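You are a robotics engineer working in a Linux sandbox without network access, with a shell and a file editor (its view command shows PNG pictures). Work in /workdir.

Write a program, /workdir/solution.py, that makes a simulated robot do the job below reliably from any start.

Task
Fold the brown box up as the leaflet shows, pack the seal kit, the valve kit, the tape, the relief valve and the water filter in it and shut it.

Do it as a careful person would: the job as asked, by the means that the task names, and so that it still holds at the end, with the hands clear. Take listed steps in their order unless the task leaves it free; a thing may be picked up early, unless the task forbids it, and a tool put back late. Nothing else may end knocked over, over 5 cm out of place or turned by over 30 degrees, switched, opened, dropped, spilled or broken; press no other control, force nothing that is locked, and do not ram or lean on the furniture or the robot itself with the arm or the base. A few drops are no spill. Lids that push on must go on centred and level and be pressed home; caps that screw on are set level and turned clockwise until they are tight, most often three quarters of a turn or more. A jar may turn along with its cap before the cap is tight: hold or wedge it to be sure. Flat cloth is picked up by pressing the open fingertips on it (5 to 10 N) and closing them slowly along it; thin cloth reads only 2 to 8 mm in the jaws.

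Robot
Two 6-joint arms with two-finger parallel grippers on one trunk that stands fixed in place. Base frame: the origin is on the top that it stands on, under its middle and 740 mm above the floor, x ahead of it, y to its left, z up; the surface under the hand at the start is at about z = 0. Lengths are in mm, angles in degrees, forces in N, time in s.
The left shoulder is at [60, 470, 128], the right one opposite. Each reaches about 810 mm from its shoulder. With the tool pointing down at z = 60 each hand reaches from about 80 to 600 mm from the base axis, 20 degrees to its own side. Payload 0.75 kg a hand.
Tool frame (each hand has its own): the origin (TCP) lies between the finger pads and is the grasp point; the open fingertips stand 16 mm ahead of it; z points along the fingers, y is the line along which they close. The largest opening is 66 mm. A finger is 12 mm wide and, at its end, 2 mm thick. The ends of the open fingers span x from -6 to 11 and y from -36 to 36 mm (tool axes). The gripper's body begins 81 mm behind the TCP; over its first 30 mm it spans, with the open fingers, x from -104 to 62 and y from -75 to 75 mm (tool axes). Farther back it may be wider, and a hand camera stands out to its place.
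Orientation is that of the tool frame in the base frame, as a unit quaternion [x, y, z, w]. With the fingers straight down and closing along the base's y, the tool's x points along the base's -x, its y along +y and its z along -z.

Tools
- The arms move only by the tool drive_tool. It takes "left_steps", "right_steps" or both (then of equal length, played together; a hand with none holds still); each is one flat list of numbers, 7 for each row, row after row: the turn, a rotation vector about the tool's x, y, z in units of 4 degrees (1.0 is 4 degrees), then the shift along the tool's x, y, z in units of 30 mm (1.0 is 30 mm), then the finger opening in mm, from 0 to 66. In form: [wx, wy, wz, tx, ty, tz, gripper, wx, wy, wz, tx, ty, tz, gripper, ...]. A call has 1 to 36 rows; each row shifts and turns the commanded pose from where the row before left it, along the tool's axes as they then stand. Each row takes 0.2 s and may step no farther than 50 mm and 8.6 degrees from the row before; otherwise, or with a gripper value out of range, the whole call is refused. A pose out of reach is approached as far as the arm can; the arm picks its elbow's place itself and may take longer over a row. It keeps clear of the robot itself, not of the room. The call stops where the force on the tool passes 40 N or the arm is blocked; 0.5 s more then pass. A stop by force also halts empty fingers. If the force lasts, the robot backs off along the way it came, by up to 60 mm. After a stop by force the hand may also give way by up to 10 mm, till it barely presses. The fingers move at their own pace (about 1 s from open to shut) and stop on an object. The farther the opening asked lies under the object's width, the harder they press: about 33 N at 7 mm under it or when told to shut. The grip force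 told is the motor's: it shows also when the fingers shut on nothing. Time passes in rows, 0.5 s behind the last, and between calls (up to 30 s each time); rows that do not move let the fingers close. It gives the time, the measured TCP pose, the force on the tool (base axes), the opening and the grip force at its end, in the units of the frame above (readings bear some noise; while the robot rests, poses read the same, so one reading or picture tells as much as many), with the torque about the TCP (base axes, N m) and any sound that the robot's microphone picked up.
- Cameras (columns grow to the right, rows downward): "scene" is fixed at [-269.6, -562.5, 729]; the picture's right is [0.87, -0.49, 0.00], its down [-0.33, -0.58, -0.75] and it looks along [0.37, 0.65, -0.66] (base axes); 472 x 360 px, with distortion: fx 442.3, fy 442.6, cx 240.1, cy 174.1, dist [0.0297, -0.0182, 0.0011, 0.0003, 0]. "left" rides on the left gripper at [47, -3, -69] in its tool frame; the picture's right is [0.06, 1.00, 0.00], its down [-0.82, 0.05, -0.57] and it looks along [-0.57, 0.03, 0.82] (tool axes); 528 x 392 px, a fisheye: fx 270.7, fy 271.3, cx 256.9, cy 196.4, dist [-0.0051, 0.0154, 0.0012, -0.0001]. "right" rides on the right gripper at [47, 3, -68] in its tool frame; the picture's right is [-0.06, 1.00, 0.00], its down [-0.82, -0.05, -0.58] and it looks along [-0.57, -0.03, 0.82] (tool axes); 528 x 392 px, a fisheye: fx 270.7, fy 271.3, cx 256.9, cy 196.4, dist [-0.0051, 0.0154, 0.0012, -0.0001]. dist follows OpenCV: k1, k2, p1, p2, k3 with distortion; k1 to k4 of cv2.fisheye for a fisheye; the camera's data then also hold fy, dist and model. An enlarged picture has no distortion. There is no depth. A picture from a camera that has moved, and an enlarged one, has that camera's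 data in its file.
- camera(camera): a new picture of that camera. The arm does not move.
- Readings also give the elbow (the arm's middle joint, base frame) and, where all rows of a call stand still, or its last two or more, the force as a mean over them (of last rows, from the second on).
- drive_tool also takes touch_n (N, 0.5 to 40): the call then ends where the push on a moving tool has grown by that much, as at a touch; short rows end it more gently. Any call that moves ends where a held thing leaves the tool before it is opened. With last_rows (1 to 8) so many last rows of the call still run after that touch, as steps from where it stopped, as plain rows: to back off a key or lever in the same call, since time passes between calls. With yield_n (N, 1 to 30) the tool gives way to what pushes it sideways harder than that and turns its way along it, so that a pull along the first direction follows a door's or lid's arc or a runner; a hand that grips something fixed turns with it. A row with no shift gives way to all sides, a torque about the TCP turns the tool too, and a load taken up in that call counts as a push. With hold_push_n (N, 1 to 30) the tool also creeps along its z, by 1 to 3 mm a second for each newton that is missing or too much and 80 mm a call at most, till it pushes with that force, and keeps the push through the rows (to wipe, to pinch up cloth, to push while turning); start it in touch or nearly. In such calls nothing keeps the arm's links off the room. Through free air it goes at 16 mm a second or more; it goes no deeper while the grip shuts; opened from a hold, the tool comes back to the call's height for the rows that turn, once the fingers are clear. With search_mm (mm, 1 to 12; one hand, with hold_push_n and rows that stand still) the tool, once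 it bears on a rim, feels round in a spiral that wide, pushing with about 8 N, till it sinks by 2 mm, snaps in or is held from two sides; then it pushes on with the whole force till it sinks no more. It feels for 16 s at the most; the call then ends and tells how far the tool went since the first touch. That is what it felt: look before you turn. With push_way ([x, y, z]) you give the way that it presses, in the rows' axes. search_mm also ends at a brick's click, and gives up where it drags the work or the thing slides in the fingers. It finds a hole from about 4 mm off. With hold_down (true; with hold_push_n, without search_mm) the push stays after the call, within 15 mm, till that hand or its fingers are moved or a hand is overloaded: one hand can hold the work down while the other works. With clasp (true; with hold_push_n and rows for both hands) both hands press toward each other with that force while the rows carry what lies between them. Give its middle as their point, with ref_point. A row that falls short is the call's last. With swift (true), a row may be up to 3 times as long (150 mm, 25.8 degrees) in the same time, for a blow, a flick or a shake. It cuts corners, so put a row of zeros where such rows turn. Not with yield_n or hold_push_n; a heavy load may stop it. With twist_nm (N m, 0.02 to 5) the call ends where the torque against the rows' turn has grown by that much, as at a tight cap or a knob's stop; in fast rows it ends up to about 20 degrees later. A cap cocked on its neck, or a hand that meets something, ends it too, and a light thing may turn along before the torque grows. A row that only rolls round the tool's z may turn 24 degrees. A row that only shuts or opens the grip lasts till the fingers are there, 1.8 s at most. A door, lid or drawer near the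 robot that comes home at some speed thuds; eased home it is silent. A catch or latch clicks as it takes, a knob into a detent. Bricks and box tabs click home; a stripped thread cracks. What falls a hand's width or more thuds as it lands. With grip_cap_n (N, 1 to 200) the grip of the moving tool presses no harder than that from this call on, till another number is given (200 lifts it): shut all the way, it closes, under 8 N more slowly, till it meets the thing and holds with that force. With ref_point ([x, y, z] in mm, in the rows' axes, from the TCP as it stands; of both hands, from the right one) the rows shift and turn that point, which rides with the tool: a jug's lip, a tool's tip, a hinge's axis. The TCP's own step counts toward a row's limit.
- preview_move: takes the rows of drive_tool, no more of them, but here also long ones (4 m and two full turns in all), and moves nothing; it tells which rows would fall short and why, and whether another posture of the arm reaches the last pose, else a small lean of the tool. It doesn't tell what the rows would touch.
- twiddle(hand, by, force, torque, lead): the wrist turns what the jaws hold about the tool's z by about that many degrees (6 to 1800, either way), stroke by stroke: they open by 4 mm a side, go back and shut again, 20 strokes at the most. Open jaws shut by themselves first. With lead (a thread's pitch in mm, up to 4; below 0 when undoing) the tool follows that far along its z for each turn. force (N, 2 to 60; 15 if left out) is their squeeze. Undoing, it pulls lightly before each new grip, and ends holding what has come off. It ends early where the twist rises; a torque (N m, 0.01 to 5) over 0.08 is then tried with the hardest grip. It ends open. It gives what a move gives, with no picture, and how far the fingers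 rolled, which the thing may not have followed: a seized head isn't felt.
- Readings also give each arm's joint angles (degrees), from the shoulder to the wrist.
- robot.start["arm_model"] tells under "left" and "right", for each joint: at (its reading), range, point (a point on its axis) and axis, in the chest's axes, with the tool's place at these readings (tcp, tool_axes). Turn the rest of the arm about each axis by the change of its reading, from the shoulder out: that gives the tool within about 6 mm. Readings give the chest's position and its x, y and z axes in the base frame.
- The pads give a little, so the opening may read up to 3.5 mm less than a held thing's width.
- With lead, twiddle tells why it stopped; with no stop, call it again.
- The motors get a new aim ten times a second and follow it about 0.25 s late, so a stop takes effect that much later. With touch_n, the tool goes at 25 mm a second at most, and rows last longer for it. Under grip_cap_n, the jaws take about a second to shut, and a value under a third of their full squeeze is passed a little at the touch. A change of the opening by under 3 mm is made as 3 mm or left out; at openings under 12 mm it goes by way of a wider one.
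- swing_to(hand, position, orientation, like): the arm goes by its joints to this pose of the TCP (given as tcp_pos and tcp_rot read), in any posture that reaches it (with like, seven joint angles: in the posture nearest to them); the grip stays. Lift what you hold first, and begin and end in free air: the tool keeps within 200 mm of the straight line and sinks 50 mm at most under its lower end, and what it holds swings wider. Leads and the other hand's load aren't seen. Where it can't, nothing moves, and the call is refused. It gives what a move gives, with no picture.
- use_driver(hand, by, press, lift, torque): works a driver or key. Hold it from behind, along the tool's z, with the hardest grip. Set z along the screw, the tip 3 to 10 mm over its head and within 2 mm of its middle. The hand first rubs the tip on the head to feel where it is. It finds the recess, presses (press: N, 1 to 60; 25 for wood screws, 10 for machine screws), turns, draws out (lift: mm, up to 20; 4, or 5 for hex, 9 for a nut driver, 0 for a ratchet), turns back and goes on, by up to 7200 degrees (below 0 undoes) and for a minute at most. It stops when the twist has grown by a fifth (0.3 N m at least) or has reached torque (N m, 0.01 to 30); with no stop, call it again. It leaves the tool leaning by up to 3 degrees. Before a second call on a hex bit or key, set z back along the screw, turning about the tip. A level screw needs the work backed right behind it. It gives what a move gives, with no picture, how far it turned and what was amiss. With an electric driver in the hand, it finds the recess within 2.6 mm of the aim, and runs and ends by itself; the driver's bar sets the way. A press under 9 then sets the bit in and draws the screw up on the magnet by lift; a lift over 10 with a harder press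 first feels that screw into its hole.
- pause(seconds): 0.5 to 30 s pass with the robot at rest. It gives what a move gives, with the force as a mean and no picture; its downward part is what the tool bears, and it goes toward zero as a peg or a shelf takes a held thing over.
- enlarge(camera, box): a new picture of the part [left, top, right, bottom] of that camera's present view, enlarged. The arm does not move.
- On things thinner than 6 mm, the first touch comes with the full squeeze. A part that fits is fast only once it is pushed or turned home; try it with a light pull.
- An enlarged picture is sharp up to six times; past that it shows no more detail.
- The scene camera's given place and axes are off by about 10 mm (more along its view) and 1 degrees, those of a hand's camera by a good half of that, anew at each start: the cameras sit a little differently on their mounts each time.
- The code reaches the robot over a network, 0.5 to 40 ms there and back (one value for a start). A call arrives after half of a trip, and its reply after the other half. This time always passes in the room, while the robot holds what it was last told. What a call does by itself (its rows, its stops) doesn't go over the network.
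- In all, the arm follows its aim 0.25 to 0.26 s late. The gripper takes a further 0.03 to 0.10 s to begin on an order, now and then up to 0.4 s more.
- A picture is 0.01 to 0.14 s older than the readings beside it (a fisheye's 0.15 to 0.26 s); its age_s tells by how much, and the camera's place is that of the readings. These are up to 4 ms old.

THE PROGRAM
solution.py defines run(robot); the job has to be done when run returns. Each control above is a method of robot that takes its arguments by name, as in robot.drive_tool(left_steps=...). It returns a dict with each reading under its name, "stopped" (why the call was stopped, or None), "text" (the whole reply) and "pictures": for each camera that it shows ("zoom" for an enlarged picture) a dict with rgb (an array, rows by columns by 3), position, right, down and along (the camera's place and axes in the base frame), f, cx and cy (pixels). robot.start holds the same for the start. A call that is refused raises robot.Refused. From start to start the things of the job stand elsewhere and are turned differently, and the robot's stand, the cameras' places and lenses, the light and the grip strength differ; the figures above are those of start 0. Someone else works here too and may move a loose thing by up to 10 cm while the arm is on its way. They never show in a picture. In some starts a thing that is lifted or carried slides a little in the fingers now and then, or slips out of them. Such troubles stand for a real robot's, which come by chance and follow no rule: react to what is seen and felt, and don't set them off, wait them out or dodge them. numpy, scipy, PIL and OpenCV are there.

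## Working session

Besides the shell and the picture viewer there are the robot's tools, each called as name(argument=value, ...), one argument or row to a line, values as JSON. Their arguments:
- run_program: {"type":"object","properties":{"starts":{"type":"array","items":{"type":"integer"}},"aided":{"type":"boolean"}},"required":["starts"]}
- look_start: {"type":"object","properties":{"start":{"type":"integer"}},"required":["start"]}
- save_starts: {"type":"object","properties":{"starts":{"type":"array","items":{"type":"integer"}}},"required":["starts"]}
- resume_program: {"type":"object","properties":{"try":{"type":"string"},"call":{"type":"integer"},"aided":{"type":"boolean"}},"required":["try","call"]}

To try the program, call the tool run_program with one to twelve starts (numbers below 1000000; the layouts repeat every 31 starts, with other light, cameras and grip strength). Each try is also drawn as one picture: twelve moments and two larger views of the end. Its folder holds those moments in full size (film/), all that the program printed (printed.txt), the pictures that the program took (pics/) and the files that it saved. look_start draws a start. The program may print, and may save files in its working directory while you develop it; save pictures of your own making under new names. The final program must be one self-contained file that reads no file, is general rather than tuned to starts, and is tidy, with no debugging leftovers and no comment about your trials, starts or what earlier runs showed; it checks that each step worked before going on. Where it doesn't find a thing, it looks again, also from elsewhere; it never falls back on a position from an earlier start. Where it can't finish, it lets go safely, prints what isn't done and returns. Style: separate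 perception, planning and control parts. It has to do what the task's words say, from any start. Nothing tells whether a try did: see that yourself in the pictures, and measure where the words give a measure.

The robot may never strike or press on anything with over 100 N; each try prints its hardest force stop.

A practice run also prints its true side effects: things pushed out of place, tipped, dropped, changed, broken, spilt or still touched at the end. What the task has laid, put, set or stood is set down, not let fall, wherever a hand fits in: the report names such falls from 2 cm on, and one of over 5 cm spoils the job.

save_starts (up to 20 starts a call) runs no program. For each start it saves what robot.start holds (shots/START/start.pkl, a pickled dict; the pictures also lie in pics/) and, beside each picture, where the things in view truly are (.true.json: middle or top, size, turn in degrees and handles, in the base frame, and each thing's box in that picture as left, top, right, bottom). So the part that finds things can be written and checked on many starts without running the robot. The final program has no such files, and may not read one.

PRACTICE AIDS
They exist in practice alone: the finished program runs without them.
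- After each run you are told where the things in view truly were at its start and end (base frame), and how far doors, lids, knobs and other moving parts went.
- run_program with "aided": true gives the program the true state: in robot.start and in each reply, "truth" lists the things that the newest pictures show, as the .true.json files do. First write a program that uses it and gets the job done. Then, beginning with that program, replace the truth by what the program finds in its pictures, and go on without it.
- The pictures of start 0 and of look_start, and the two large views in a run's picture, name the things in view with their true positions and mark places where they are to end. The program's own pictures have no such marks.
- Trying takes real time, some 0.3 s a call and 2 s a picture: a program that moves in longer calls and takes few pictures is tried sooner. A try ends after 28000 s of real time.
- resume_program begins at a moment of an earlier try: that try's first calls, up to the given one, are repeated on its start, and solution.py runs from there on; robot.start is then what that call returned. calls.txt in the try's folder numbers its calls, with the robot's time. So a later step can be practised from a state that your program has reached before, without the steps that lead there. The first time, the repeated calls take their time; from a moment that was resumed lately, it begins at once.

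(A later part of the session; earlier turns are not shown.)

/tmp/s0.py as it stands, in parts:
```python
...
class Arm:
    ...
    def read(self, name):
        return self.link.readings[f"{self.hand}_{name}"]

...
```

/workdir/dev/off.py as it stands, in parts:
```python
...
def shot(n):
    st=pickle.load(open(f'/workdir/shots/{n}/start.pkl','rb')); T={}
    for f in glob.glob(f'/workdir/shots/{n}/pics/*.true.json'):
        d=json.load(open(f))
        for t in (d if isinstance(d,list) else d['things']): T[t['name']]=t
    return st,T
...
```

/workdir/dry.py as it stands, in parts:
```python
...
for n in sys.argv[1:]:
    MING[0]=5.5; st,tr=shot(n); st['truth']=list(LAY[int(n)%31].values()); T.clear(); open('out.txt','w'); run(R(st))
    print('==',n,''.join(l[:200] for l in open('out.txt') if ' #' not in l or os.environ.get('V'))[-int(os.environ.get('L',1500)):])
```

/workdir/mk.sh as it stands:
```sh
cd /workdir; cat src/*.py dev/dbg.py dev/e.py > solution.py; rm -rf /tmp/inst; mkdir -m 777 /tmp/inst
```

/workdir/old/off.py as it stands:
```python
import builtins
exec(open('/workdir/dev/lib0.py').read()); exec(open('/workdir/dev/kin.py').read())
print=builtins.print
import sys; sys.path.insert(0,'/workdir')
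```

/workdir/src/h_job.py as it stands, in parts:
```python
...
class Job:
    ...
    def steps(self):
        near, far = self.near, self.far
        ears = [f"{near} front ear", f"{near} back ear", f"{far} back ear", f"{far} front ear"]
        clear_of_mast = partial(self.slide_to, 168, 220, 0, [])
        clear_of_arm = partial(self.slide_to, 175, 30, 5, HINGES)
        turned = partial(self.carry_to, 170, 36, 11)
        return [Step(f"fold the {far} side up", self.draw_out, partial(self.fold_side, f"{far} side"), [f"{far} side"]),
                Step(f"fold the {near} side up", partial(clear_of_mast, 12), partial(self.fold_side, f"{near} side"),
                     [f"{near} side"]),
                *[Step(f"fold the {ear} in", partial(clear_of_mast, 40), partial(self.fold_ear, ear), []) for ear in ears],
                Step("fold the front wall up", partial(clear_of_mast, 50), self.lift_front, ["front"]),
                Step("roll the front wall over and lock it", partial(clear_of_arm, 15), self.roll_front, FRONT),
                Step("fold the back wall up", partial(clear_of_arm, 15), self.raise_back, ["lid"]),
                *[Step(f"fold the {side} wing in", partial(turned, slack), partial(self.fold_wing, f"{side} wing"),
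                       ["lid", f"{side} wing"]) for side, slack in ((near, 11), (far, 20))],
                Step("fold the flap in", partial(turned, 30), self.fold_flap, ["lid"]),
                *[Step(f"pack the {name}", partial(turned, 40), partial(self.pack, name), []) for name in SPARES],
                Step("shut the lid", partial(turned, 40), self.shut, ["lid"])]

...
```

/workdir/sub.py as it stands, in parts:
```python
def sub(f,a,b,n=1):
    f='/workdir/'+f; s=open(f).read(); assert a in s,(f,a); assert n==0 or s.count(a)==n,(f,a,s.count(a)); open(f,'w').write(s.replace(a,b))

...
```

```bash
cd /workdir && python3 - <<'E'
s=open('dry.py').read()
s=s.replace("st,tr=shot(n); st['truth']","MING[0]=5.5; st,tr=shot(n); st['truth']")
open('dry.py','w').write(s)
E
cat ch.sh; ./mk.sh; (S=31 LID=10 D=a CH=54 L=999999 python3 dry.py 10 > /tmp/a.txt & S=31 LID=10 D=b CH=2 L=999999 python3 dry.py 18 > /tmp/b.txt; wait); awk '/^CHECKPOINT s10/{f=1} f' /tmp/a.txt | head -110 | paste - - | cut -c1-150 | head -56; awk '/^CHECKPOINT s11/{f=1} f' /tmp/b.txt | head -70 | paste - - | cut -c1-150
```

```text
#!/bin/bash
# dry-runs layout $1 and shows the choices made after checkpoint $2
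cd /workdir; CH=${CH:-18} L=99000 python3 dry.py $1 | awk '/CHECKPOINT '$2' /{f=1} f' | cut -c1-150 | awk '/^why/{print p, $0; next} /^(\(|-?[0-9]$)/{p=$0; next} {print}'
CHECKPOINT s10 463	berth [156.5  71.   13.5] 14
(0, 0, 32)	why l plinth32:-33/e-100 plinth32:-53/e-100 plinth32:7 . . . other36:-13
(0, 0, 22)	why l plinth32:-33/e-100 plinth32:-53/e-100 plinth32:-6 . . . other36:-8
(0, 0, 12)	why l plinth32:-33/e-100 plinth32:-53/e-100 plinth32:-18 plinth32:15 . . other36:5
(0, 1, 32)	why l plinth36:-33/e-100 plinth36:-53/e-100 plinth36:7 . . . other32:-12
(0, 1, 22)	why l plinth36:-33/e-100 plinth36:-53/e-100 plinth36:-6 . . . other32:-7
(0, 1, 12)	why l plinth36:-33/e-100 plinth36:-53/e-100 plinth36:-18 plinth36:15 . . other32:6
(0, 2, 32)	why l plinth32:-24 plinth32:-45 plinth32:9 . . . other36:1
(0, 2, 22)	why l plinth32:-24 plinth32:-45 plinth32:-3 . . . other36:6
(0, 2, 12)	why l plinth32:-24 plinth32:-45 plinth32:-15 plinth32:16 . . other36:17
(0, 3, 32)	why l plinth11:-23 plinth36:-42 plinth36:9 . . . other32:5
(0, 3, 22)	why l plinth11:-23 plinth36:-42 plinth36:-2 . . . other32:10
(0, 3, 12)	why l plinth11:-23 plinth36:-42 plinth36:-13 plinth36:17 . . .
(0, 4, 32)	why l plinth27:-23 plinth32:-43/e-2 plinth32:9 . . . other36:-5
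(0, 4, 22)	why l plinth27:-23 plinth32:-43/e-2 plinth32:-3 . . . other36:2
(0, 4, 12)	why l plinth27:-23 plinth32:-43/e-2 plinth32:-14 plinth32:16 . . other36:14
(0, 5, 32)	why l plinth36:-25 plinth36:-46/e-100 plinth36:8 . . . other32:-8
(0, 5, 22)	why l plinth36:-25 plinth36:-46/e-100 plinth36:-4 . . . other32:-1
(0, 5, 12)	why l plinth36:-25 plinth36:-46/e-100 plinth36:-15 plinth36:16 . . other32:11
(-45, 0, 32)	why l plinth32:-19 plinth32:-36/e-100 plinth32:16 . . . other36:4
(-45, 0, 22)	why l plinth32:-19 plinth32:-36/e-100 plinth32:5 . . . other36:8
(-45, 0, 12)	why l plinth32:-19 plinth32:-36/e-100 plinth32:-6 . . . other36:18
(-45, 1, 32)	why l plinth36:-22/e-2 plinth36:-39/e-2 plinth36:14 . . . other32:-1
(-45, 1, 22)	why l plinth36:-22/e-2 plinth36:-39/e-2 plinth36:2 . . . other32:4
(-45, 1, 12)	why l plinth36:-22/e-2 plinth36:-39/e-2 plinth36:-9 . . . other32:14
(-45, 2, 32)	why l plinth32:-37/e-100 plinth32:-53/e-100 plinth32:5 . . . other36:-14
(-45, 2, 22)	why l plinth32:-37/e-100 plinth32:-53/e-100 plinth32:-7 . . . other36:-7
(-45, 2, 12)	why l plinth32:-37/e-100 plinth32:-53/e-100 plinth32:-19 plinth32:13 . . other36:6
(-45, 3, 32)	why l plinth36:-38/e-100 plinth36:-54/e-2 plinth36:3 . . . other32:-15
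(-45, 3, 22)	why l plinth36:-38/e-100 plinth36:-54/e-2 plinth36:-9 . . . other32:-7
(-45, 3, 12)	why l plinth36:-38/e-100 plinth36:-54/e-2 plinth36:-21 plinth36:11 . . other32:7
(-45, 4, 32)	why l plinth27:-1/e-100 plinth32:-11 . . . . .
(-45, 4, 22)	why l plinth27:-1/e-100 plinth32:-11 . . . . .
(-45, 4, 12)	why l plinth27:-1/e-100 plinth32:-11 plinth32:11 . . . .
(-45, 5, 32)	why l plinth10:-4/e-100 plinth36:-15/e-2 . . . . .
(-45, 5, 22)	why l plinth10:-4/e-100 plinth36:-15/e-2 plinth36:17 . . . .
(-45, 5, 12)	why l plinth10:-4/e-100 plinth36:-15/e-2 plinth36:8 . . . .
(45, 0, 32)	why l plinth32:-21/e-2 plinth32:-38 plinth32:14 . . . other44:7
(45, 0, 22)	why l plinth32:-21/e-2 plinth32:-38 plinth32:3 . . . other36:13
(45, 0, 12)	why l plinth32:-21/e-2 plinth32:-38 plinth32:-8 . . . .
(45, 1, 32)	why l plinth36:-18 plinth36:-35 plinth36:17 . . . other44:10
(45, 1, 22)	why l plinth36:-18 plinth36:-35 plinth36:5 . . . other32:18
(45, 1, 12)	why l plinth36:-18 plinth36:-35 plinth36:-6 . . . .
(45, 2, 32)	why l plinth26:-3 plinth32:-14 . . . . .
(45, 2, 22)	why l plinth26:-3 plinth32:-14 . . . . .
(45, 2, 12)	why l plinth26:-3 plinth32:-14 plinth32:9 . . . .
(45, 3, 32)	why l plinth11:-0 plinth36:-9 . . . . .
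(45, 3, 22)	why l plinth11:-0 plinth36:-9 . . . . .
(45, 3, 12)	why l plinth11:-0 plinth36:-9 plinth36:12 . . . .
(45, 4, 32)	why l plinth32:-38/e-100 plinth32:-54/e-100 plinth32:3 . . . other36:-13
(45, 4, 22)	why l plinth32:-38/e-100 plinth32:-54/e-100 plinth32:-9 . . . other36:-5
(45, 4, 12)	why l plinth32:-38/e-100 plinth32:-54/e-100 plinth32:-21 plinth32:11 . . other36:9
(45, 5, 32)	why l plinth36:-37/e-100 plinth36:-52/e-100 plinth36:5 . . . other32:-10
(45, 5, 22)	why l plinth36:-37/e-100 plinth36:-52/e-100 plinth36:-7 . . . other32:-3
(45, 5, 12)	why l plinth36:-37/e-100 plinth36:-52/e-100 plinth36:-19 plinth36:13 . . other32:10
CHECKPOINT s11 521	berth [155.  66.  11.] 11
1	why r . .
-1	why r . .
merit 16.2 -1	1
why r . box8:13 box10:9	-1
why r . box25:13 box26:9	merit 5.7 1
CHECKPOINT s12 543	berth [155.  66.  11.] 11
1	why r . .
-1	why r . .
merit 15.3 -1	1
why r ./e-100 box24:13/e-100 box26:9/e-100	-1
why r ./e-100 box8:13/e-5 box10:9/e-4	merit -94.1 1
berth [155.  66.  11.] 11	1
why r . .	-1
why r . .	merit 17.8 -1
1	why r ./e-100 box24:13/e-100 box26:9/e-100
-1	why r ./e-100 box8:13/e-5 box10:9/e-4
merit -94.1 1	berth [155.  66.  11.] 11
1	why r . .
-1	why r . .
merit 17.8 -1	1
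why r ./e-100 box24:13/e-100 box26:9/e-100	-1
why r ./e-100 box8:13/e-5 box10:9/e-4	merit -94.1 1
berth [155.  66.  11.] 11	1
why r . .	-1
why r . .	merit 17.8 -1
1	why r ./e-100 box24:13/e-100 box26:9/e-100
-1	why r ./e-100 box8:13/e-5 box10:9/e-4
merit -94.1 1	berth [155.  66.  11.] 11
1	why r . .
-1	why r . .
merit 17.8 -1	1
why r ./e-100 box24:13/e-100 box26:9/e-100	-1
why r ./e-100 box8:13/e-5 box10:9/e-4	merit -94.1 1
EXC choose:1550 < _dch:2584 < stow:2247 < pack:2281 < _dpack:44 < attempt:2433 < go:2560 < exp:2587 < run:2529 Trouble: the right hand has no room to 
```

```bash
cd /workdir && grep -n "def off" -A4 src/b_models.py && python3 - <<'E'
from sub import *
f='src/h_job.py'
sub(f,"""        turned = partial(self.carry_to, 170, 36, 11)
""","""        turned, square = partial(self.carry_to, 170, 36, 11), partial(self.carry_to, 175, 30, 4)
""")
sub(f,"partial(turned, 30), self.fold_flap","partial(square, 12), self.fold_flap")
sub(f,"partial(turned, 40), partial(self.pack","partial(square, 22), partial(self.pack")
sub(f,"partial(turned, 40), self.shut","partial(square, 25), self.shut")
E
./mk.sh; S=31 LID=10 M=6 timeout 575 ./dryall.sh 10 12 18 19 20 21 22 23 24 25 26 27 28 29 30 2
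```

```text
140:    def off(self, other):
141-        """How far it stands from another place; a degree counts as two mm."""
142-        return np.linalg.norm([self.x - other.x, self.y - other.y, 2 * wrap(self.yaw - other.yaw)])
143-
144-

10: 1.7@s0 3.2@s8 3.2@s9
12: 5.5@s0 b3 b6 b7 -7.1@s8 b7 b7 b7 b7 5.6@s12 b7 b7 b7 b7
18: 2.0@s0 b8 b8 b11 3.1@s8 b11 b9 b9 b9 5.3@s12 b9 b9 b9 b9
19: 5.4@cal 1.3@s0 b4 b11 3.1@s8 5.0@s12
20: 0.5@s0 b13 3.1@s8 4.9@s12
21: -0.7@s0 b7 3.1@s8 5.0@s12
22: 2.0@s0 b13 b13 3.1@s8 4.9@s12
23: 1.0@s0 b11 b10 3.1@s8 b13 b13 b13 2.9@s12 b13 b13 b13 b13
24: 0.2@s0 b12 b12 1.1@s8 4.7@s12
25: 3.1@s0 b4 b4 b6 2.5@s8 b6 b7 b7 b7 5.0@s12 b7 b7 b7 b7
26: 4.4@s0 b10 3.1@s8 4.8@s12
27: 1.4@s0 b8 3.1@s8 4.9@s12
28: 5.2@s0 3.1@s8 4.8@s12
29: 4.4@s0 3.1@s8 5.0@s12
30: 1.3@s0 b8 3.1@s8 4.8@s12
2: 4.3@s0 1.7@s8 5.1@s11
```

run_program(
  starts=[328,329,331,335,321,323,333,317,322,320,332,313],
  aided=true,
)

```text
start 328: the program ran to its end; ended at 323 s after 223 calls; force stops 6, the hardest at 40 N; side effects: kit box right side is still touched; picture: runs/065_start328/film.png
truly, at the start (base frame, mm): brown box middle [60.0, 172.0, 2.0], turned -20.0 degrees; seal kit middle [13.0, -190.0, 22.0], turned -8.0 degrees; brown box inside top [60.0, 174.0, 3.0], turned -20.0 degrees; valve kit middle [3.0, -289.0, 22.0], turned -3.0 degrees; tape middle [112.0, -200.0, 21.0], turned -96.0 degrees; relief valve middle [107.0, -300.0, 23.0], turned -96.0 degrees; water filter middle [197.0, -259.0, 23.0], turned -6.0 degrees; brown box right lid wing middle [247.0, 333.0, 2.0], turned to 0.0 degrees (shut 90.0, open 0.0); brown box lid flap middle [164.0, 464.0, 2.0], turned to 0.0 degrees (shut 90.0, open 0.0); brown box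 lid middle [131.0, 371.0, 2.0], turned to 0.0 degrees (shut 90.0, open 0.0); brown box right back ear middle [221.0, 229.0, 2.0], turned to 0.0 degrees (shut 90.0, open 0.0); box leaflet middle [395.0, 109.0, 133.0], turned -97.0 degrees; spares board middle [92.0, -248.0, 6.0], turned -96.0 degrees; brown box back wall middle [96.0, 274.0, 2.0], turned to -0.0 degrees (shut 90.0, open 0.0); brown box left lid wing middle [16.0, 416.0, 2.0], turned to 0.0 degrees (shut 90.0, open 0.0); orange t-shirt middle [616.0, -284.0, 46.0], its own corners (two of the hem, then the upper outer ends) [[518.0, -241.0, 2.0], [550.0, -260.0, 1.0], [520.0, -324.0, 30.0], [520.0, -309.0, 4.0]], the middle of its top edge [675.0, -305.0, 79.0], 12% lying open
truly, at the end (base frame, mm): brown box middle [43.0, 51.0, 27.0], turned -17.0 degrees; seal kit middle [13.0, -190.0, 22.0], turned -8.0 degrees; brown box inside top [44.0, 53.0, 29.0], turned -17.0 degrees; valve kit middle [3.0, -289.0, 22.0], turned -3.0 degrees; tape middle [112.0, -200.0, 21.0], turned -96.0 degrees; relief valve middle [107.0, -300.0, 23.0], turned -96.0 degrees; water filter middle [197.0, -259.0, 23.0], turned -6.0 degrees; brown box right side middle [137.0, 22.0, 72.0], turned to 94.1 degrees (shut 90.0, open 0.0); brown box right back ear middle [149.0, 124.0, 72.0], turned to 36.9 degrees (shut 90.0, open 0.0); brown box right front ear middle [107.0, -82.0, 67.0], turned to -1.2 degrees (shut 90.0, open 0.0); brown box back wall middle [74.0, 155.0, 31.0], turned to -2.4 degrees (shut 90.0, open 0.0); brown box front wall middle [13.0, -52.0, 22.0], turned to 0.7 degrees (shut 90.0, open 0.0); brown box wall top middle [4.0, -81.0, 21.0], turned to 1.2 degrees (shut 90.0, open 0.0); brown box right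 lid wing middle [220.0, 222.0, 53.0], turned to 0.2 degrees (shut 90.0, open 0.0); brown box inner wall middle [-4.0, -109.0, 21.0], turned to 1.2 degrees (shut 90.0, open 0.0); box leaflet middle [395.0, 109.0, 133.0], turned -97.0 degrees
truly, parts that move: brown box right lid wing turns from 90 (shut) to 0 (open) degrees: 0 at the start, 0 to 0.2 on the way, 0.2 at the end; brown box lid flap turns from 90 (shut) to 0 (open) degrees: 0 at the start, 0 to 0 on the way, 0 at the end; brown box lid turns from 90 (shut) to 0 (open) degrees: 0 at the start, -0.1 to 0.1 on the way, -0 at the end; brown box right back ear turns from 90 (shut) to 0 (open) degrees: 0 at the start, 0 to 70.9 on the way, 36.9 at the end; brown box back wall turns from 90 (shut) to 0 (open) degrees: -0 at the start, -11.3 to 1.5 on the way, -2.4 at the end; brown box left lid wing turns from 90 (shut) to 0 (open) degrees: 0 at the start, 0 to 0.6 on the way, 0.6 at the end; brown box right side turns from 90 (shut) to 0 (open) degrees: 0 at the start, 0 to 97.1 on the way, 94.1 at the end; brown box right front ear turns from 90 (shut) to 0 (open) degrees: -0 at the start, -1.2 to -0 on the way, -1.2 at the end
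Trying again: the right side does not rise.
Trying again: stopped in row 4 (right hand): the force on the tool passed its limit at 40 N (the readings are from after the stop); the commanded pose is now the measured one.
Trying again: stopped in row 5 (right hand): the force on the tool passed its limit at 40 N (the readings are from after the stop); the commanded pose is now the measured one.
Trying again: stopped in row 4 (right hand): the force on the tool passed its limit at 40 N (the readings are from after the stop); the commanded pose is now the measured one.
Trying again: stopped in row 6 (right hand): the force on the tool passed its limit at 40 N (the readings are from after the stop); the commanded pose is now the measured one.

start 329: the program ran to its end; ended at 297 s after 225 calls; force stops 4, the hardest at 49 N; side effects: none; picture: runs/065_start329/film.png
truly, at the start (base frame, mm): brown box middle [91.0, 188.0, 2.0], turned 1.0 degrees; seal kit middle [28.0, -139.0, 22.0], turned -4.0 degrees; brown box inside top [91.0, 189.0, 3.0], turned 1.0 degrees; valve kit middle [24.0, -239.0, 22.0], turned 1.0 degrees; tape middle [128.0, -142.0, 21.0], turned -92.0 degrees; relief valve middle [129.0, -242.0, 23.0], turned -92.0 degrees; water filter middle [216.0, -195.0, 23.0], turned -2.0 degrees; brown box right lid wing middle [211.0, 403.0, 2.0], turned to 0.0 degrees (shut 90.0, open 0.0); brown box right back ear middle [223.0, 296.0, 2.0], turned to 0.0 degrees (shut 90.0, open 0.0); orange t-shirt middle [617.0, -284.0, 46.0], its own corners (two of the hem, then the upper outer ends) [[518.0, -241.0, 2.0], [550.0, -259.0, 1.0], [520.0, -323.0, 30.0], [520.0, -309.0, 4.0]], the middle of its top edge [675.0, -305.0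, 79.0], 12% lying open; spares board middle [111.0, -192.0, 6.0], turned -92.0 degrees; box leaflet middle [399.0, 113.0, 133.0], turned -86.0 degrees; brown box lid flap middle [88.0, 497.0, 2.0], turned to 0.0 degrees (shut 90.0, open 0.0); brown box lid middle [89.0, 399.0, 2.0], turned to 0.0 degrees (shut 90.0, open 0.0); brown box right side middle [224.0, 189.0, 2.0], turned to 0.0 degrees (shut 90.0, open 0.0); brown box back wall middle [90.0, 296.0, 2.0], turned to -0.0 degrees (shut 90.0, open 0.0)
truly, at the end (base frame, mm): brown box middle [89.0, 199.0, 18.0], turned 24.0 degrees; seal kit middle [28.0, -139.0, 22.0], turned -4.0 degrees; brown box inside top [88.0, 200.0, 20.0], turned 24.0 degrees; valve kit middle [24.0, -239.0, 22.0], turned 1.0 degrees; tape middle [128.0, -142.0, 21.0], turned -92.0 degrees; relief valve middle [129.0, -242.0, 23.0], turned -92.0 degrees; water filter middle [216.0, -195.0, 23.0], turned -2.0 degrees; brown box right side middle [202.0, 248.0, 37.0], turned to 50.1 degrees (shut 90.0, open 0.0); brown box right back ear middle [154.0, 341.0, 52.0], turned to 16.1 degrees (shut 90.0, open 0.0); brown box right front ear middle [246.0, 150.0, 27.0], turned to 0.1 degrees (shut 90.0, open 0.0); brown box back wall middle [46.0, 295.0, 14.0], turned to -30.8 degrees (shut 90.0, open 0.0); brown box front wall middle [133.0, 100.0, 9.0], turned to 0.9 degrees (shut 90.0, open 0.0); brown box wall top middle [145.0, 73.0, 6.0], turned to 1.4 degrees (shut 90.0, open 0.0); brown box right lid wing middle [115.0, 440.0, 2.0], turned to 1.5 degrees (shut 90.0, open 0.0); brown box inner wall middle [157.0, 46.0, 5.0], turned to 1.4 degrees (shut 90.0, open 0.0); brown box lid middle [4.0, 387.0, 3.0], turned to 25.4 degrees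 (shut 90.0, open 0.0)
truly, parts that move: brown box right lid wing turns from 90 (shut) to 0 (open) degrees: 0 at the start, -2.2 to 1.5 on the way, 1.5 at the end; brown box right back ear turns from 90 (shut) to 0 (open) degrees: 0 at the start, 0 to 39.1 on the way, 16.1 at the end; brown box lid flap turns from 90 (shut) to 0 (open) degrees: 0 at the start, 0 to 0 on the way, 0 at the end; brown box lid turns from 90 (shut) to 0 (open) degrees: 0 at the start, -0.1 to 46.6 on the way, 25.4 at the end; brown box right side turns from 90 (shut) to 0 (open) degrees: 0 at the start, 0 to 116.5 on the way, 50.1 at the end; brown box back wall turns from 90 (shut) to 0 (open) degrees: -0 at the start, -83.9 to 0.3 on the way, -30.8 at the end; brown box right front ear turns from 90 (shut) to 0 (open) degrees: -0 at the start, -0 to 0.3 on the way, 0.1 at the end; brown box front wall turns from 90 (shut) to 0 (open) degrees: -0 at the start, -11.4 to 1.7 on the way, 0.9 at the end
Trying again: stopped in row 5 (left hand): the force on the tool passed its limit at 40 N (the readings are from after the stop); the commanded pose is now the measured one.
Trying again: the box is not where it was.
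Trying again: stopped in row 4 (left hand): the force on the tool passed its limit at 40 N (the readings are from after the stop); the commanded pose is now the measured one.
Trying again: a move fell short.
Trying again: the right side is not between the fingers.
Trying again: the right side is not between the fingers.

start 331: the program ran to its end; ended at 304 s after 191 calls; force stops 4, the hardest at 52 N; side effects: kit box front is still touched; kit box right side is still touched; picture: runs/065_start331/film.png
truly, at the start (base frame, mm): brown box middle [84.0, 182.0, 2.0], turned -19.0 degrees; seal kit middle [27.0, -139.0, 22.0], turned -9.0 degrees; brown box inside top [85.0, 183.0, 3.0], turned -19.0 degrees; valve kit middle [15.0, -238.0, 22.0], turned -4.0 degrees; tape middle [127.0, -152.0, 21.0], turned -97.0 degrees; relief valve middle [119.0, -251.0, 23.0], turned -97.0 degrees; water filter middle [210.0, -212.0, 23.0], turned -7.0 degrees; brown box right lid wing middle [270.0, 345.0, 2.0], turned to 0.0 degrees (shut 90.0, open 0.0); brown box lid flap middle [185.0, 475.0, 2.0], turned to 0.0 degrees (shut 90.0, open 0.0); brown box lid middle [153.0, 382.0, 2.0], turned to 0.0 degrees (shut 90.0, open 0.0); brown box right back ear middle [245.0, 240.0, 2.0], turned to 0.0 degrees (shut 90.0, open 0.0); spares board middle [105.0, -199.0, 6.0], turned -97.0 degrees; brown box back wall middle [119.0, 284.0, 2.0], turned to -0.0 degrees (shut 90.0, open 0.0); brown box left lid wing middle [38.0, 424.0, 2.0], turned to 0.0 degrees (shut 90.0, open 0.0); brown box right side middle [210.0, 138.0, 2.0], turned to 0.0 degrees (shut 90.0, open 0.0)
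truly, at the end (base frame, mm): brown box middle [51.0, 126.0, 21.0], turned -20.0 degrees; seal kit middle [27.0, -139.0, 22.0], turned -9.0 degrees; brown box inside top [52.0, 128.0, 23.0], turned -20.0 degrees; valve kit middle [15.0, -238.0, 22.0], turned -4.0 degrees; tape middle [127.0, -152.0, 21.0], turned -97.0 degrees; relief valve middle [119.0, -251.0, 23.0], turned -97.0 degrees; water filter middle [210.0, -212.0, 23.0], turned -7.0 degrees; brown box right side middle [146.0, 93.0, 59.0], turned to 96.1 degrees (shut 90.0, open 0.0); brown box back wall middle [89.0, 227.0, 15.0], turned to -0.9 degrees (shut 90.0, open 0.0); brown box right front ear middle [109.0, -8.0, 64.0], turned to 0.1 degrees (shut 90.0, open 0.0); brown box right back ear middle [171.0, 195.0, 50.0], turned to 24.8 degrees (shut 90.0, open 0.0); brown box left side middle [-73.0, 171.0, 8.0], turned to 1.2 degrees (shut 90.0, open 0.0); brown box left back ear middle [-36.0, 272.0, 4.0], turned to 2.6 degrees (shut 90.0, open 0.0); brown box front wall middle [14.0, 24.0, 25.0], turned to -5.8 degrees (shut 90.0, open 0.0); brown box lid middle [124.0, 324.0, 14.0], turned to 4.5 degrees (shut 90.0, open 0.0); brown box wall top middle [4.0, -4.0, 23.0], turned to 0.4 degrees (shut 90.0, open 0.0)
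truly, parts that move: brown box right lid wing turns from 90 (shut) to 0 (open) degrees: 0 at the start, 0 to 0.3 on the way, 0.3 at the end; brown box lid flap turns from 90 (shut) to 0 (open) degrees: 0 at the start, 0 to 0 on the way, -0 at the end; brown box lid turns from 90 (shut) to 0 (open) degrees: 0 at the start, -0.1 to 4.5 on the way, 4.5 at the end; brown box right back ear turns from 90 (shut) to 0 (open) degrees: 0 at the start, 0 to 54.1 on the way, 24.8 at the end; brown box back wall turns from 90 (shut) to 0 (open) degrees: -0 at the start, -3.5 to 1.1 on the way, -0.9 at the end; brown box left lid wing turns from 90 (shut) to 0 (open) degrees: 0 at the start, 0 to 0.7 on the way, 0.7 at the end; brown box right side turns from 90 (shut) to 0 (open) degrees: 0 at the start, 0 to 96.1 on the way, 96.1 at the end; brown box front wall turns from 90 (shut) to 0 (open) degrees: -0 at the start, -15.5 to 0.1 on the way, -5.8 at the end
Trying again: the right side does not rise.
Trying again: stopped in row 7 (left hand): the force on the tool passed its limit at 52 N (the readings are from after the stop); the commanded pose is now the measured one.
Trying again: stopped in row 4 (right hand): the force on the tool passed its limit at 40 N (the readings are from after the stop); the commanded pose is now the measured one.
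Trying again: stopped in row 4 (right hand): the force on the tool passed its limit at 40 N (the readings are from after the stop); the commanded pose is now the measured one.

start 335: the program ran to its end; ended at 425 s after 319 calls; force stops 0; side effects: kit box is still touched; kit box back is still touched; picture: runs/065_start335/film.png
truly, at the start (base frame, mm): brown box middle [70.0, 169.0, 2.0], turned 18.0 degrees; seal kit middle [3.0, -170.0, 22.0], turned -3.0 degrees; brown box inside top [69.0, 170.0, 3.0], turned 18.0 degrees; valve kit middle [2.0, -270.0, 22.0], turned 2.0 degrees; tape middle [103.0, -171.0, 21.0], turned -91.0 degrees; relief valve middle [107.0, -271.0, 23.0], turned -91.0 degrees; water filter middle [192.0, -223.0, 23.0], turned -1.0 degrees; box leaflet middle [377.0, 38.0, 133.0], turned -95.0 degrees; brown box right front ear middle [229.0, 108.0, 2.0], turned to -0.0 degrees (shut 90.0, open 0.0); brown box inner wall middle [122.0, 9.0, 2.0], turned to -0.0 degrees (shut 90.0, open 0.0); brown box wall top middle [113.0, 37.0, 2.0], turned to -0.0 degrees (shut 90.0, open 0.0); brown box front wall middle [103.0, 66.0, 2.0], turned to -0.0 degrees (shut 90.0, open 0.0); brown box right side middle [196.0, 210.0, 2.0], turned to 0.0 degrees (shut 90.0, open 0.0); spares board middle [87.0, -221.0, 6.0], turned -91.0 degrees; brown box left front ear middle [-23.0, 25.0, 2.0], turned to -0.0 degrees (shut 90.0, open 0.0); brown box right back ear middle [163.0, 312.0, 2.0], turned to 0.0 degrees (shut 90.0, open 0.0)
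truly, at the end (base frame, mm): brown box middle [61.0, 138.0, 2.0], turned 27.0 degrees; seal kit middle [3.0, -170.0, 22.0], turned -3.0 degrees; valve kit middle [2.0, -270.0, 22.0], turned 2.0 degrees; tape middle [103.0, -171.0, 21.0], turned -91.0 degrees; water filter middle [192.0, -223.0, 23.0], turned -1.0 degrees; brown box right back ear middle [133.0, 287.0, 22.0], turned to 38.1 degrees (shut 90.0, open 0.0); brown box back wall middle [13.0, 235.0, 2.0], turned to 0.1 degrees (shut 90.0, open 0.0); brown box right lid wing middle [74.0, 385.0, 2.0], turned to 0.2 degrees (shut 90.0, open 0.0); brown box right side middle [180.0, 198.0, 4.0], turned to 5.8 degrees (shut 90.0, open 0.0); brown box lid middle [-34.0, 327.0, 2.0], turned to -0.1 degrees (shut 90.0, open 0.0); brown box left back ear middle [-106.0, 174.0, 2.0], turned to 0.5 degrees (shut 90.0, open 0.0); brown box left side middle [-58.0, 78.0, 2.0], turned to 0.7 degrees (shut 90.0, open 0.0); brown box front wall middle [110.0, 41.0, 2.0], turned to -0.0 degrees (shut 90.0, open 0.0); brown box left lid wing middle [-144.0, 275.0, 2.0], turned to 0.0 degrees (shut 90.0, open 0.0); brown box wall top middle [123.0, 14.0, 2.0], turned to 0.0 degrees (shut 90.0, open 0.0); brown box right front ear middle [228.0, 101.0, 4.0], turned to -0.0 degrees (shut 90.0, open 0.0)
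truly, parts that move: brown box right front ear turns from 90 (shut) to 0 (open) degrees: -0 at the start, -0 to -0 on the way, -0 at the end; brown box inner wall turns from 90 (shut) to 0 (open) degrees: -0 at the start, -0 to -0 on the way, -0 at the end; brown box wall top turns from 90 (shut) to 0 (open) degrees: -0 at the start, -0 to -0 on the way, 0 at the end; brown box front wall turns from 90 (shut) to 0 (open) degrees: -0 at the start, -0 to -0 on the way, -0 at the end; brown box right side turns from 90 (shut) to 0 (open) degrees: 0 at the start, 0 to 24.8 on the way, 5.8 at the end; brown box left front ear turns from 90 (shut) to 0 (open) degrees: -0 at the start, -0 to -0 on the way, -0 at the end; brown box right back ear turns from 90 (shut) to 0 (open) degrees: 0 at the start, 0 to 69.3 on the way, 38.1 at the end; brown box back wall turns from 90 (shut) to 0 (open) degrees: -0 at the start, -0 to 0.1 on the way, 0.1 at the end
Trying again: the right side does not rise.
Trying again: the right side does not rise.
Trying again: the right side does not rise.
Trying again: the box is not where it was.

start 321: the program ran to its end; ended at 193 s after 147 calls; force stops 0; side effects: kit box left side is still touched; picture: runs/065_start321/film.png
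truly, at the start (base frame, mm): brown box middle [196.0, -95.0, 2.0], turned -165.0 degrees; seal kit middle [247.0, 211.0, 22.0], turned 177.0 degrees; brown box inside top [196.0, -96.0, 3.0], turned -165.0 degrees; valve kit middle [249.0, 310.0, 22.0], turned -178.0 degrees; tape middle [147.0, 212.0, 21.0], turned 89.0 degrees; relief valve middle [144.0, 312.0, 23.0], turned 89.0 degrees; water filter middle [58.0, 264.0, 23.0], turned 179.0 degrees; brown box lid flap middle [278.0, -393.0, 2.0], turned to 0.0 degrees (shut 90.0, open 0.0); brown box left lid wing middle [371.0, -269.0, 2.0], turned to 0.0 degrees (shut 90.0, open 0.0); brown box lid middle [252.0, -298.0, 2.0], turned to -0.0 degrees (shut 90.0, open 0.0); spares board middle [163.0, 262.0, 6.0], turned 89.0 degrees; brown box right lid wing middle [135.0, -334.0, 2.0], turned to 0.0 degrees (shut 90.0, open 0.0); brown box left back ear middle [353.0, -163.0, 2.0], turned to 0.0 degrees (shut 90.0, open 0.0); brown box back wall middle [225.0, -199.0, 2.0], turned to -0.0 degrees (shut 90.0, open 0.0); brown box right back ear middle [96.0, -234.0, 2.0], turned to 0.0 degrees (shut 90.0, open 0.0)
truly, at the end (base frame, mm): brown box middle [152.0, -41.0, 44.0], turned -153.0 degrees; seal kit middle [247.0, 211.0, 22.0], turned 177.0 degrees; brown box inside top [152.0, -42.0, 45.0], turned -153.0 degrees; valve kit middle [249.0, 310.0, 22.0], turned -178.0 degrees; tape middle [147.0, 212.0, 21.0], turned 89.0 degrees; relief valve middle [144.0, 312.0, 23.0], turned 89.0 degrees; water filter middle [58.0, 264.0, 23.0], turned 179.0 degrees; brown box left side middle [232.0, 4.0, 86.0], turned to 108.1 degrees (shut 90.0, open 0.0); brown box left back ear middle [269.0, -94.0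, 98.0], turned to 19.9 degrees (shut 90.0, open 0.0); brown box left front ear middle [187.0, 101.0, 70.0], turned to -1.5 degrees (shut 90.0, open 0.0); brown box back wall middle [198.0, -138.0, 58.0], turned to -5.4 degrees (shut 90.0, open 0.0); brown box front wall middle [106.0, 56.0, 28.0], turned to 2.0 degrees (shut 90.0, open 0.0); brown box wall top middle [93.0, 83.0, 24.0], turned to 1.7 degrees (shut 90.0, open 0.0); brown box left lid wing middle [352.0, -178.0, 87.0], turned to 0.1 degrees (shut 90.0, open 0.0); brown box inner wall middle [80.0, 109.0, 22.0], turned to 1.4 degrees (shut 90.0, open 0.0); brown box lid middle [244.0, -230.0, 64.0], turned to -0.9 degrees (shut 90.0, open 0.0)
truly, parts that move: brown box lid flap turns from 90 (shut) to 0 (open) degrees: 0 at the start, 0 to 0 on the way, -0 at the end; brown box left lid wing turns from 90 (shut) to 0 (open) degrees: 0 at the start, 0 to 0.1 on the way, 0.1 at the end; brown box lid turns from 90 (shut) to 0 (open) degrees: -0 at the start, -0.9 to 0.3 on the way, -0.9 at the end; brown box right lid wing turns from 90 (shut) to 0 (open) degrees: 0 at the start, 0 to 0.1 on the way, 0.1 at the end; brown box left back ear turns from 90 (shut) to 0 (open) degrees: 0 at the start, 0 to 46.7 on the way, 19.9 at the end; brown box back wall turns from 90 (shut) to 0 (open) degrees: -0 at the start, -7.2 to 3.3 on the way, -5.4 at the end; brown box right back ear turns from 90 (shut) to 0 (open) degrees: 0 at the start, 0 to 0.2 on the way, 0.2 at the end; brown box inner wall turns from 90 (shut) to 0 (open) degrees: -0 at the start, -0 to 3.4 on the way, 1.4 at the end
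Trying again: the box is not where it was.
Trying again: the box is not where it was.
Trying again: the box is not where it was.
Trying again: the box is not where it was.

start 323: the program ran to its end; ended at 247 s after 173 calls; force stops 3, the hardest at 41 N; side effects: kit box is still touched; kit box flap is still touched; kit box right side is still touched; picture: runs/065_start323/film.png
truly, at the start (base frame, mm): brown box middle [50.0, 166.0, 2.0], turned 8.0 degrees; seal kit middle [23.0, -132.0, 22.0], turned -4.0 degrees; brown box inside top [50.0, 168.0, 3.0], turned 8.0 degrees; valve kit middle [21.0, -232.0, 22.0], turned 1.0 degrees; tape middle [123.0, -135.0, 21.0], turned -92.0 degrees; relief valve middle [126.0, -235.0, 23.0], turned -92.0 degrees; water filter middle [212.0, -188.0, 23.0], turned -2.0 degrees; brown box right lid wing middle [139.0, 396.0, 2.0], turned to 0.0 degrees (shut 90.0, open 0.0); brown box right back ear middle [166.0, 292.0, 2.0], turned to 0.0 degrees (shut 90.0, open 0.0); brown box right side middle [182.0, 185.0, 2.0], turned to 0.0 degrees (shut 90.0, open 0.0); orange t-shirt middle [617.0, -284.0, 46.0], its own corners (two of the hem, then the upper outer ends) [[518.0, -241.0, 2.0], [550.0, -259.0, 1.0], [520.0, -323.0, 30.0], [520.0, -309.0, 4.0]], the middle of its top edge [675.0, -305.0, 79.0], 12% lying open; spares board middle [107.0, -185.0, 6.0], turned -92.0 degrees; brown box lid middle [19.0, 375.0, 2.0], turned to 0.0 degrees (shut 90.0, open 0.0); box leaflet middle [431.0, 46.0, 133.0], turned -94.0 degrees
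truly, at the end (base frame, mm): brown box middle [194.0, 163.0, 34.0], turned 13.0 degrees; seal kit middle [23.0, -132.0, 22.0], turned -4.0 degrees; brown box inside top [193.0, 164.0, 35.0], turned 13.0 degrees; valve kit middle [21.0, -232.0, 22.0], turned 1.0 degrees; tape middle [123.0, -135.0, 21.0], turned -92.0 degrees; relief valve middle [126.0, -235.0, 23.0], turned -92.0 degrees; brown box right side middle [294.0, 188.0, 78.0], turned to 85.3 degrees (shut 90.0, open 0.0); brown box left side middle [66.0, 132.0, 12.0], turned to -0.5 degrees (shut 90.0, open 0.0); brown box right back ear middle [256.0, 286.0, 70.0], turned to 30.7 degrees (shut 90.0, open 0.0); brown box back wall middle [170.0, 268.0, 24.0], turned to -6.7 degrees (shut 90.0, open 0.0); brown box right front ear middle [318.0, 84.0, 84.0], turned to -0.0 degrees (shut 90.0, open 0.0); brown box front wall middle [218.0, 57.0, 40.0], turned to -1.1 degrees (shut 90.0, open 0.0); brown box left back ear middle [42.0, 237.0, 6.0], turned to 1.2 degrees (shut 90.0, open 0.0); brown box left front ear middle [92.0, 28.0, 11.0], turned to -16.8 degrees (shut 90.0, open 0.0); brown box wall top middle [225.0, 28.0, 42.0], turned to 0.7 degrees (shut 90.0, open 0.0); brown box inner wall middle [231.0, 0.0, 44.0], turned to 1.0 degrees (shut 90.0, open 0.0)
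truly, parts that move: brown box right lid wing turns from 90 (shut) to 0 (open) degrees: 0 at the start, 0 to 0.1 on the way, 0.1 at the end; brown box right back ear turns from 90 (shut) to 0 (open) degrees: 0 at the start, 0 to 62.7 on the way, 30.7 at the end; brown box right side turns from 90 (shut) to 0 (open) degrees: 0 at the start, 0 to 94 on the way, 85.3 at the end; brown box lid turns from 90 (shut) to 0 (open) degrees: 0 at the start, -0.1 to 0.1 on the way, -0 at the end; brown box back wall turns from 90 (shut) to 0 (open) degrees: -0 at the start, -44.7 to 0.1 on the way, -6.7 at the end; brown box right front ear turns from 90 (shut) to 0 (open) degrees: -0 at the start, -0 to -0 on the way, -0 at the end; brown box front wall turns from 90 (shut) to 0 (open) degrees: -0 at the start, -15.6 to 2.1 on the way, -1.1 at the end; brown box wall top turns from 90 (shut) to 0 (open) degrees: -0 at the start, -0.1 to 1.9 on the way, 0.7 at the end
Trying again: the right side does not rise.
Trying again: stopped in row 8 (left hand): the force on the tool passed its limit at 40 N (the readings are from after the stop); the commanded pose is now the measured one.
Trying again: the box is not where it was.
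Trying again: the box is not where it was.

start 333: the program ran to its end; ended at 477 s after 336 calls; force stops 0; side effects: kit box is still touched; kit box back is still touched; kit box right back ear is still touched; picture: runs/065_start333/film.png
truly, at the start (base frame, mm): brown box middle [38.0, 156.0, 2.0], turned -1.0 degrees; seal kit middle [12.0, -154.0, 22.0], turned -5.0 degrees; brown box inside top [38.0, 158.0, 3.0], turned -1.0 degrees; valve kit middle [8.0, -254.0, 22.0], turned 0.0 degrees; tape middle [112.0, -159.0, 21.0], turned -93.0 degrees; relief valve middle [113.0, -259.0, 23.0], turned -93.0 degrees; water filter middle [200.0, -213.0, 23.0], turned -3.0 degrees; spares board middle [95.0, -208.0, 6.0], turned -93.0 degrees; brown box right lid wing middle [163.0, 369.0, 2.0], turned to 0.0 degrees (shut 90.0, open 0.0); brown box right back ear middle [172.0, 262.0, 2.0], turned to 0.0 degrees (shut 90.0, open 0.0); orange t-shirt middle [617.0, -284.0, 46.0], its own corners (two of the hem, then the upper outer ends) [[518.0, -241.0, 2.0], [550.0, -259.0, 1.0], [520.0, -323.0, 30.0], [520.0, -309.0, 4.0]], the middle of its top edge [675.0, -305.0, 79.0], 12% lying open; box leaflet middle [404.0, 61.0, 133.0], turned -101.0 degrees
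truly, at the end (base frame, mm): brown box middle [52.0, 122.0, 2.0], turned 11.0 degrees; seal kit middle [12.0, -154.0, 22.0], turned -5.0 degrees; valve kit middle [8.0, -254.0, 22.0], turned 0.0 degrees; tape middle [112.0, -159.0, 21.0], turned -93.0 degrees; relief valve middle [113.0, -259.0, 23.0], turned -93.0 degrees; water filter middle [200.0, -213.0, 23.0], turned -3.0 degrees; brown box right back ear middle [160.0, 248.0, 22.0], turned to 34.8 degrees (shut 90.0, open 0.0); brown box back wall middle [31.0, 229.0, 2.0], turned to 0.1 degrees (shut 90.0, open 0.0); brown box right lid wing middle [131.0, 356.0, 2.0], turned to 0.3 degrees (shut 90.0, open 0.0); brown box right side middle [182.0, 148.0, 6.0], turned to 9.1 degrees (shut 90.0, open 0.0); brown box lid middle [12.0, 330.0, 2.0], turned to -0.0 degrees (shut 90.0, open 0.0); brown box left back ear middle [-99.0, 203.0, 2.0], turned to 1.0 degrees (shut 90.0, open 0.0); brown box left side middle [-79.0, 97.0, 2.0], turned to 0.6 degrees (shut 90.0, open 0.0); brown box left lid wing middle [-109.0, 310.0, 2.0], turned to 0.3 degrees (shut 90.0, open 0.0); brown box front wall middle [72.0, 16.0, 2.0], turned to 0.0 degrees (shut 90.0, open 0.0); brown box right front ear middle [202.0, 42.0, 6.0], turned to -0.1 degrees (shut 90.0, open 0.0)
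truly, parts that move: brown box right lid wing turns from 90 (shut) to 0 (open) degrees: 0 at the start, 0 to 0.3 on the way, 0.3 at the end; brown box right back ear turns from 90 (shut) to 0 (open) degrees: 0 at the start, 0 to 71.5 on the way, 34.8 at the end; brown box right side turns from 90 (shut) to 0 (open) degrees: 0 at the start, 0 to 27.4 on the way, 9.1 at the end; brown box back wall turns from 90 (shut) to 0 (open) degrees: -0 at the start, -0.1 to 0.2 on the way, 0.1 at the end; brown box lid turns from 90 (shut) to 0 (open) degrees: 0 at the start, -0.1 to 0.1 on the way, -0 at the end; brown box right front ear turns from 90 (shut) to 0 (open) degrees: -0 at the start, -0.1 to -0 on the way, -0.1 at the end; brown box front wall turns from 90 (shut) to 0 (open) degrees: -0 at the start, -0 to 0.1 on the way, 0 at the end; brown box wall top turns from 90 (shut) to 0 (open) degrees: -0 at the start, -0 to -0 on the way, -0 at the end
Trying again: the right side does not rise.
Trying again: the right side does not rise.
Trying again: the right side does not rise.
Trying again: the right side does not rise.

start 317: the program ran to its end; ended at 433 s after 311 calls; force stops 0; side effects: kit box is still touched; kit box back is still touched; picture: runs/065_start317/film.png
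truly, at the start (base frame, mm): brown box middle [32.0, 149.0, 2.0], turned 0.0 degrees; seal kit middle [20.0, -194.0, 22.0], turned -12.0 degrees; brown box inside top [32.0, 151.0, 3.0], turned 0.0 degrees; valve kit middle [4.0, -292.0, 22.0], turned -7.0 degrees; tape middle [119.0, -210.0, 21.0], turned -100.0 degrees; relief valve middle [107.0, -310.0, 23.0], turned -100.0 degrees; water filter middle [199.0, -274.0, 23.0], turned -10.0 degrees; brown box right lid wing middle [155.0, 364.0, 2.0], turned to 0.0 degrees (shut 90.0, open 0.0); orange t-shirt middle [617.0, -284.0, 46.0], its own corners (two of the hem, then the upper outer ends) [[518.0, -241.0, 2.0], [550.0, -259.0, 1.0], [520.0, -323.0, 30.0], [520.0, -309.0, 4.0]], the middle of its top edge [675.0, -305.0, 79.0], 12% lying open; brown box right back ear middle [165.0, 257.0, 2.0], turned to 0.0 degrees (shut 90.0, open 0.0); spares board middle [96.0, -257.0, 6.0], turned -100.0 degrees
truly, at the end (base frame, mm): brown box middle [69.0, 123.0, 2.0], turned 6.0 degrees; seal kit middle [20.0, -194.0, 22.0], turned -12.0 degrees; brown box inside top [69.0, 125.0, 3.0], turned 6.0 degrees; valve kit middle [4.0, -292.0, 22.0], turned -7.0 degrees; tape middle [119.0, -210.0, 21.0], turned -100.0 degrees; brown box right back ear middle [190.0, 237.0, 21.0], turned to 36.4 degrees (shut 90.0, open 0.0); brown box back wall middle [59.0, 231.0, 2.0], turned to 0.0 degrees (shut 90.0, open 0.0); brown box left back ear middle [-74.0, 217.0, 2.0], turned to 0.3 degrees (shut 90.0, open 0.0); brown box right lid wing middle [170.0, 349.0, 2.0], turned to 0.2 degrees (shut 90.0, open 0.0); brown box right side middle [202.0, 136.0, 4.0], turned to 5.0 degrees (shut 90.0, open 0.0); brown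 box lid middle [48.0, 333.0, 2.0], turned to -0.0 degrees (shut 90.0, open 0.0); brown box left side middle [-63.0, 110.0, 2.0], turned to 0.3 degrees (shut 90.0, open 0.0); brown box left lid wing middle [-74.0, 325.0, 2.0], turned to 0.2 degrees (shut 90.0, open 0.0); brown box front wall middle [80.0, 15.0, 2.0], turned to -0.0 degrees (shut 90.0, open 0.0); brown box left front ear middle [-53.0, 3.0, 2.0], turned to -0.0 degrees (shut 90.0, open 0.0); brown box lid flap middle [39.0, 431.0, 2.0], turned to -0.0 degrees (shut 90.0, open 0.0)
truly, parts that move: brown box right lid wing turns from 90 (shut) to 0 (open) degrees: 0 at the start, 0 to 0.2 on the way, 0.2 at the end; brown box right back ear turns from 90 (shut) to 0 (open) degrees: 0 at the start, 0 to 65.5 on the way, 36.4 at the end; brown box right side turns from 90 (shut) to 0 (open) degrees: 0 at the start, 0 to 21.1 on the way, 5 at the end; brown box back wall turns from 90 (shut) to 0 (open) degrees: -0 at the start, -0 to 0.1 on the way, 0 at the end; brown box lid turns from 90 (shut) to 0 (open) degrees: 0 at the start, -0.1 to 0.1 on the way, -0 at the end; brown box right front ear turns from 90 (shut) to 0 (open) degrees: -0 at the start, -0 to -0 on the way, -0 at the end; brown box front wall turns from 90 (shut) to 0 (open) degrees: -0 at the start, -0 to -0 on the way, -0 at the end; brown box wall top turns from 90 (shut) to 0 (open) degrees: -0 at the start, -0 to -0 on the way, -0 at the end
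Trying again: the right side does not rise.
Trying again: the right side does not rise.
Trying again: the right side does not rise.
Trying again: the right side does not rise.

start 322: the program ran to its end; ended at 384 s after 314 calls; force stops 0; side effects: kit box is still touched; kit box back is still touched; picture: runs/065_start322/film.png
truly, at the start (base frame, mm): brown box middle [67.0, 179.0, 2.0], turned 26.0 degrees; seal kit middle [10.0, -130.0, 22.0], turned -8.0 degrees; brown box inside top [67.0, 181.0, 3.0], turned 26.0 degrees; valve kit middle [1.0, -230.0, 22.0], turned -3.0 degrees; tape middle [110.0, -140.0, 21.0], turned -96.0 degrees; relief valve middle [105.0, -240.0, 23.0], turned -96.0 degrees; water filter middle [195.0, -198.0, 23.0], turned -6.0 degrees; box leaflet middle [372.0, -34.0, 133.0], turned -93.0 degrees; brown box inner wall middle [140.0, 28.0, 2.0], turned to -0.0 degrees (shut 90.0, open 0.0); brown box right front ear middle [234.0, 140.0, 2.0], turned to -0.0 degrees (shut 90.0, open 0.0); brown box wall top middle [127.0, 55.0, 2.0], turned to -0.0 degrees (shut 90.0, open 0.0); brown box front wall middle [114.0, 82.0, 2.0], turned to -0.0 degrees (shut 90.0, open 0.0); spares board middle [90.0, -188.0, 6.0], turned -96.0 degrees; brown box right side middle [187.0, 237.0, 2.0], turned to 0.0 degrees (shut 90.0, open 0.0); brown box left front ear middle [-6.0, 25.0, 2.0], turned to -0.0 degrees (shut 90.0, open 0.0); brown box left side middle [-53.0, 122.0, 2.0], turned to 0.0 degrees (shut 90.0, open 0.0)
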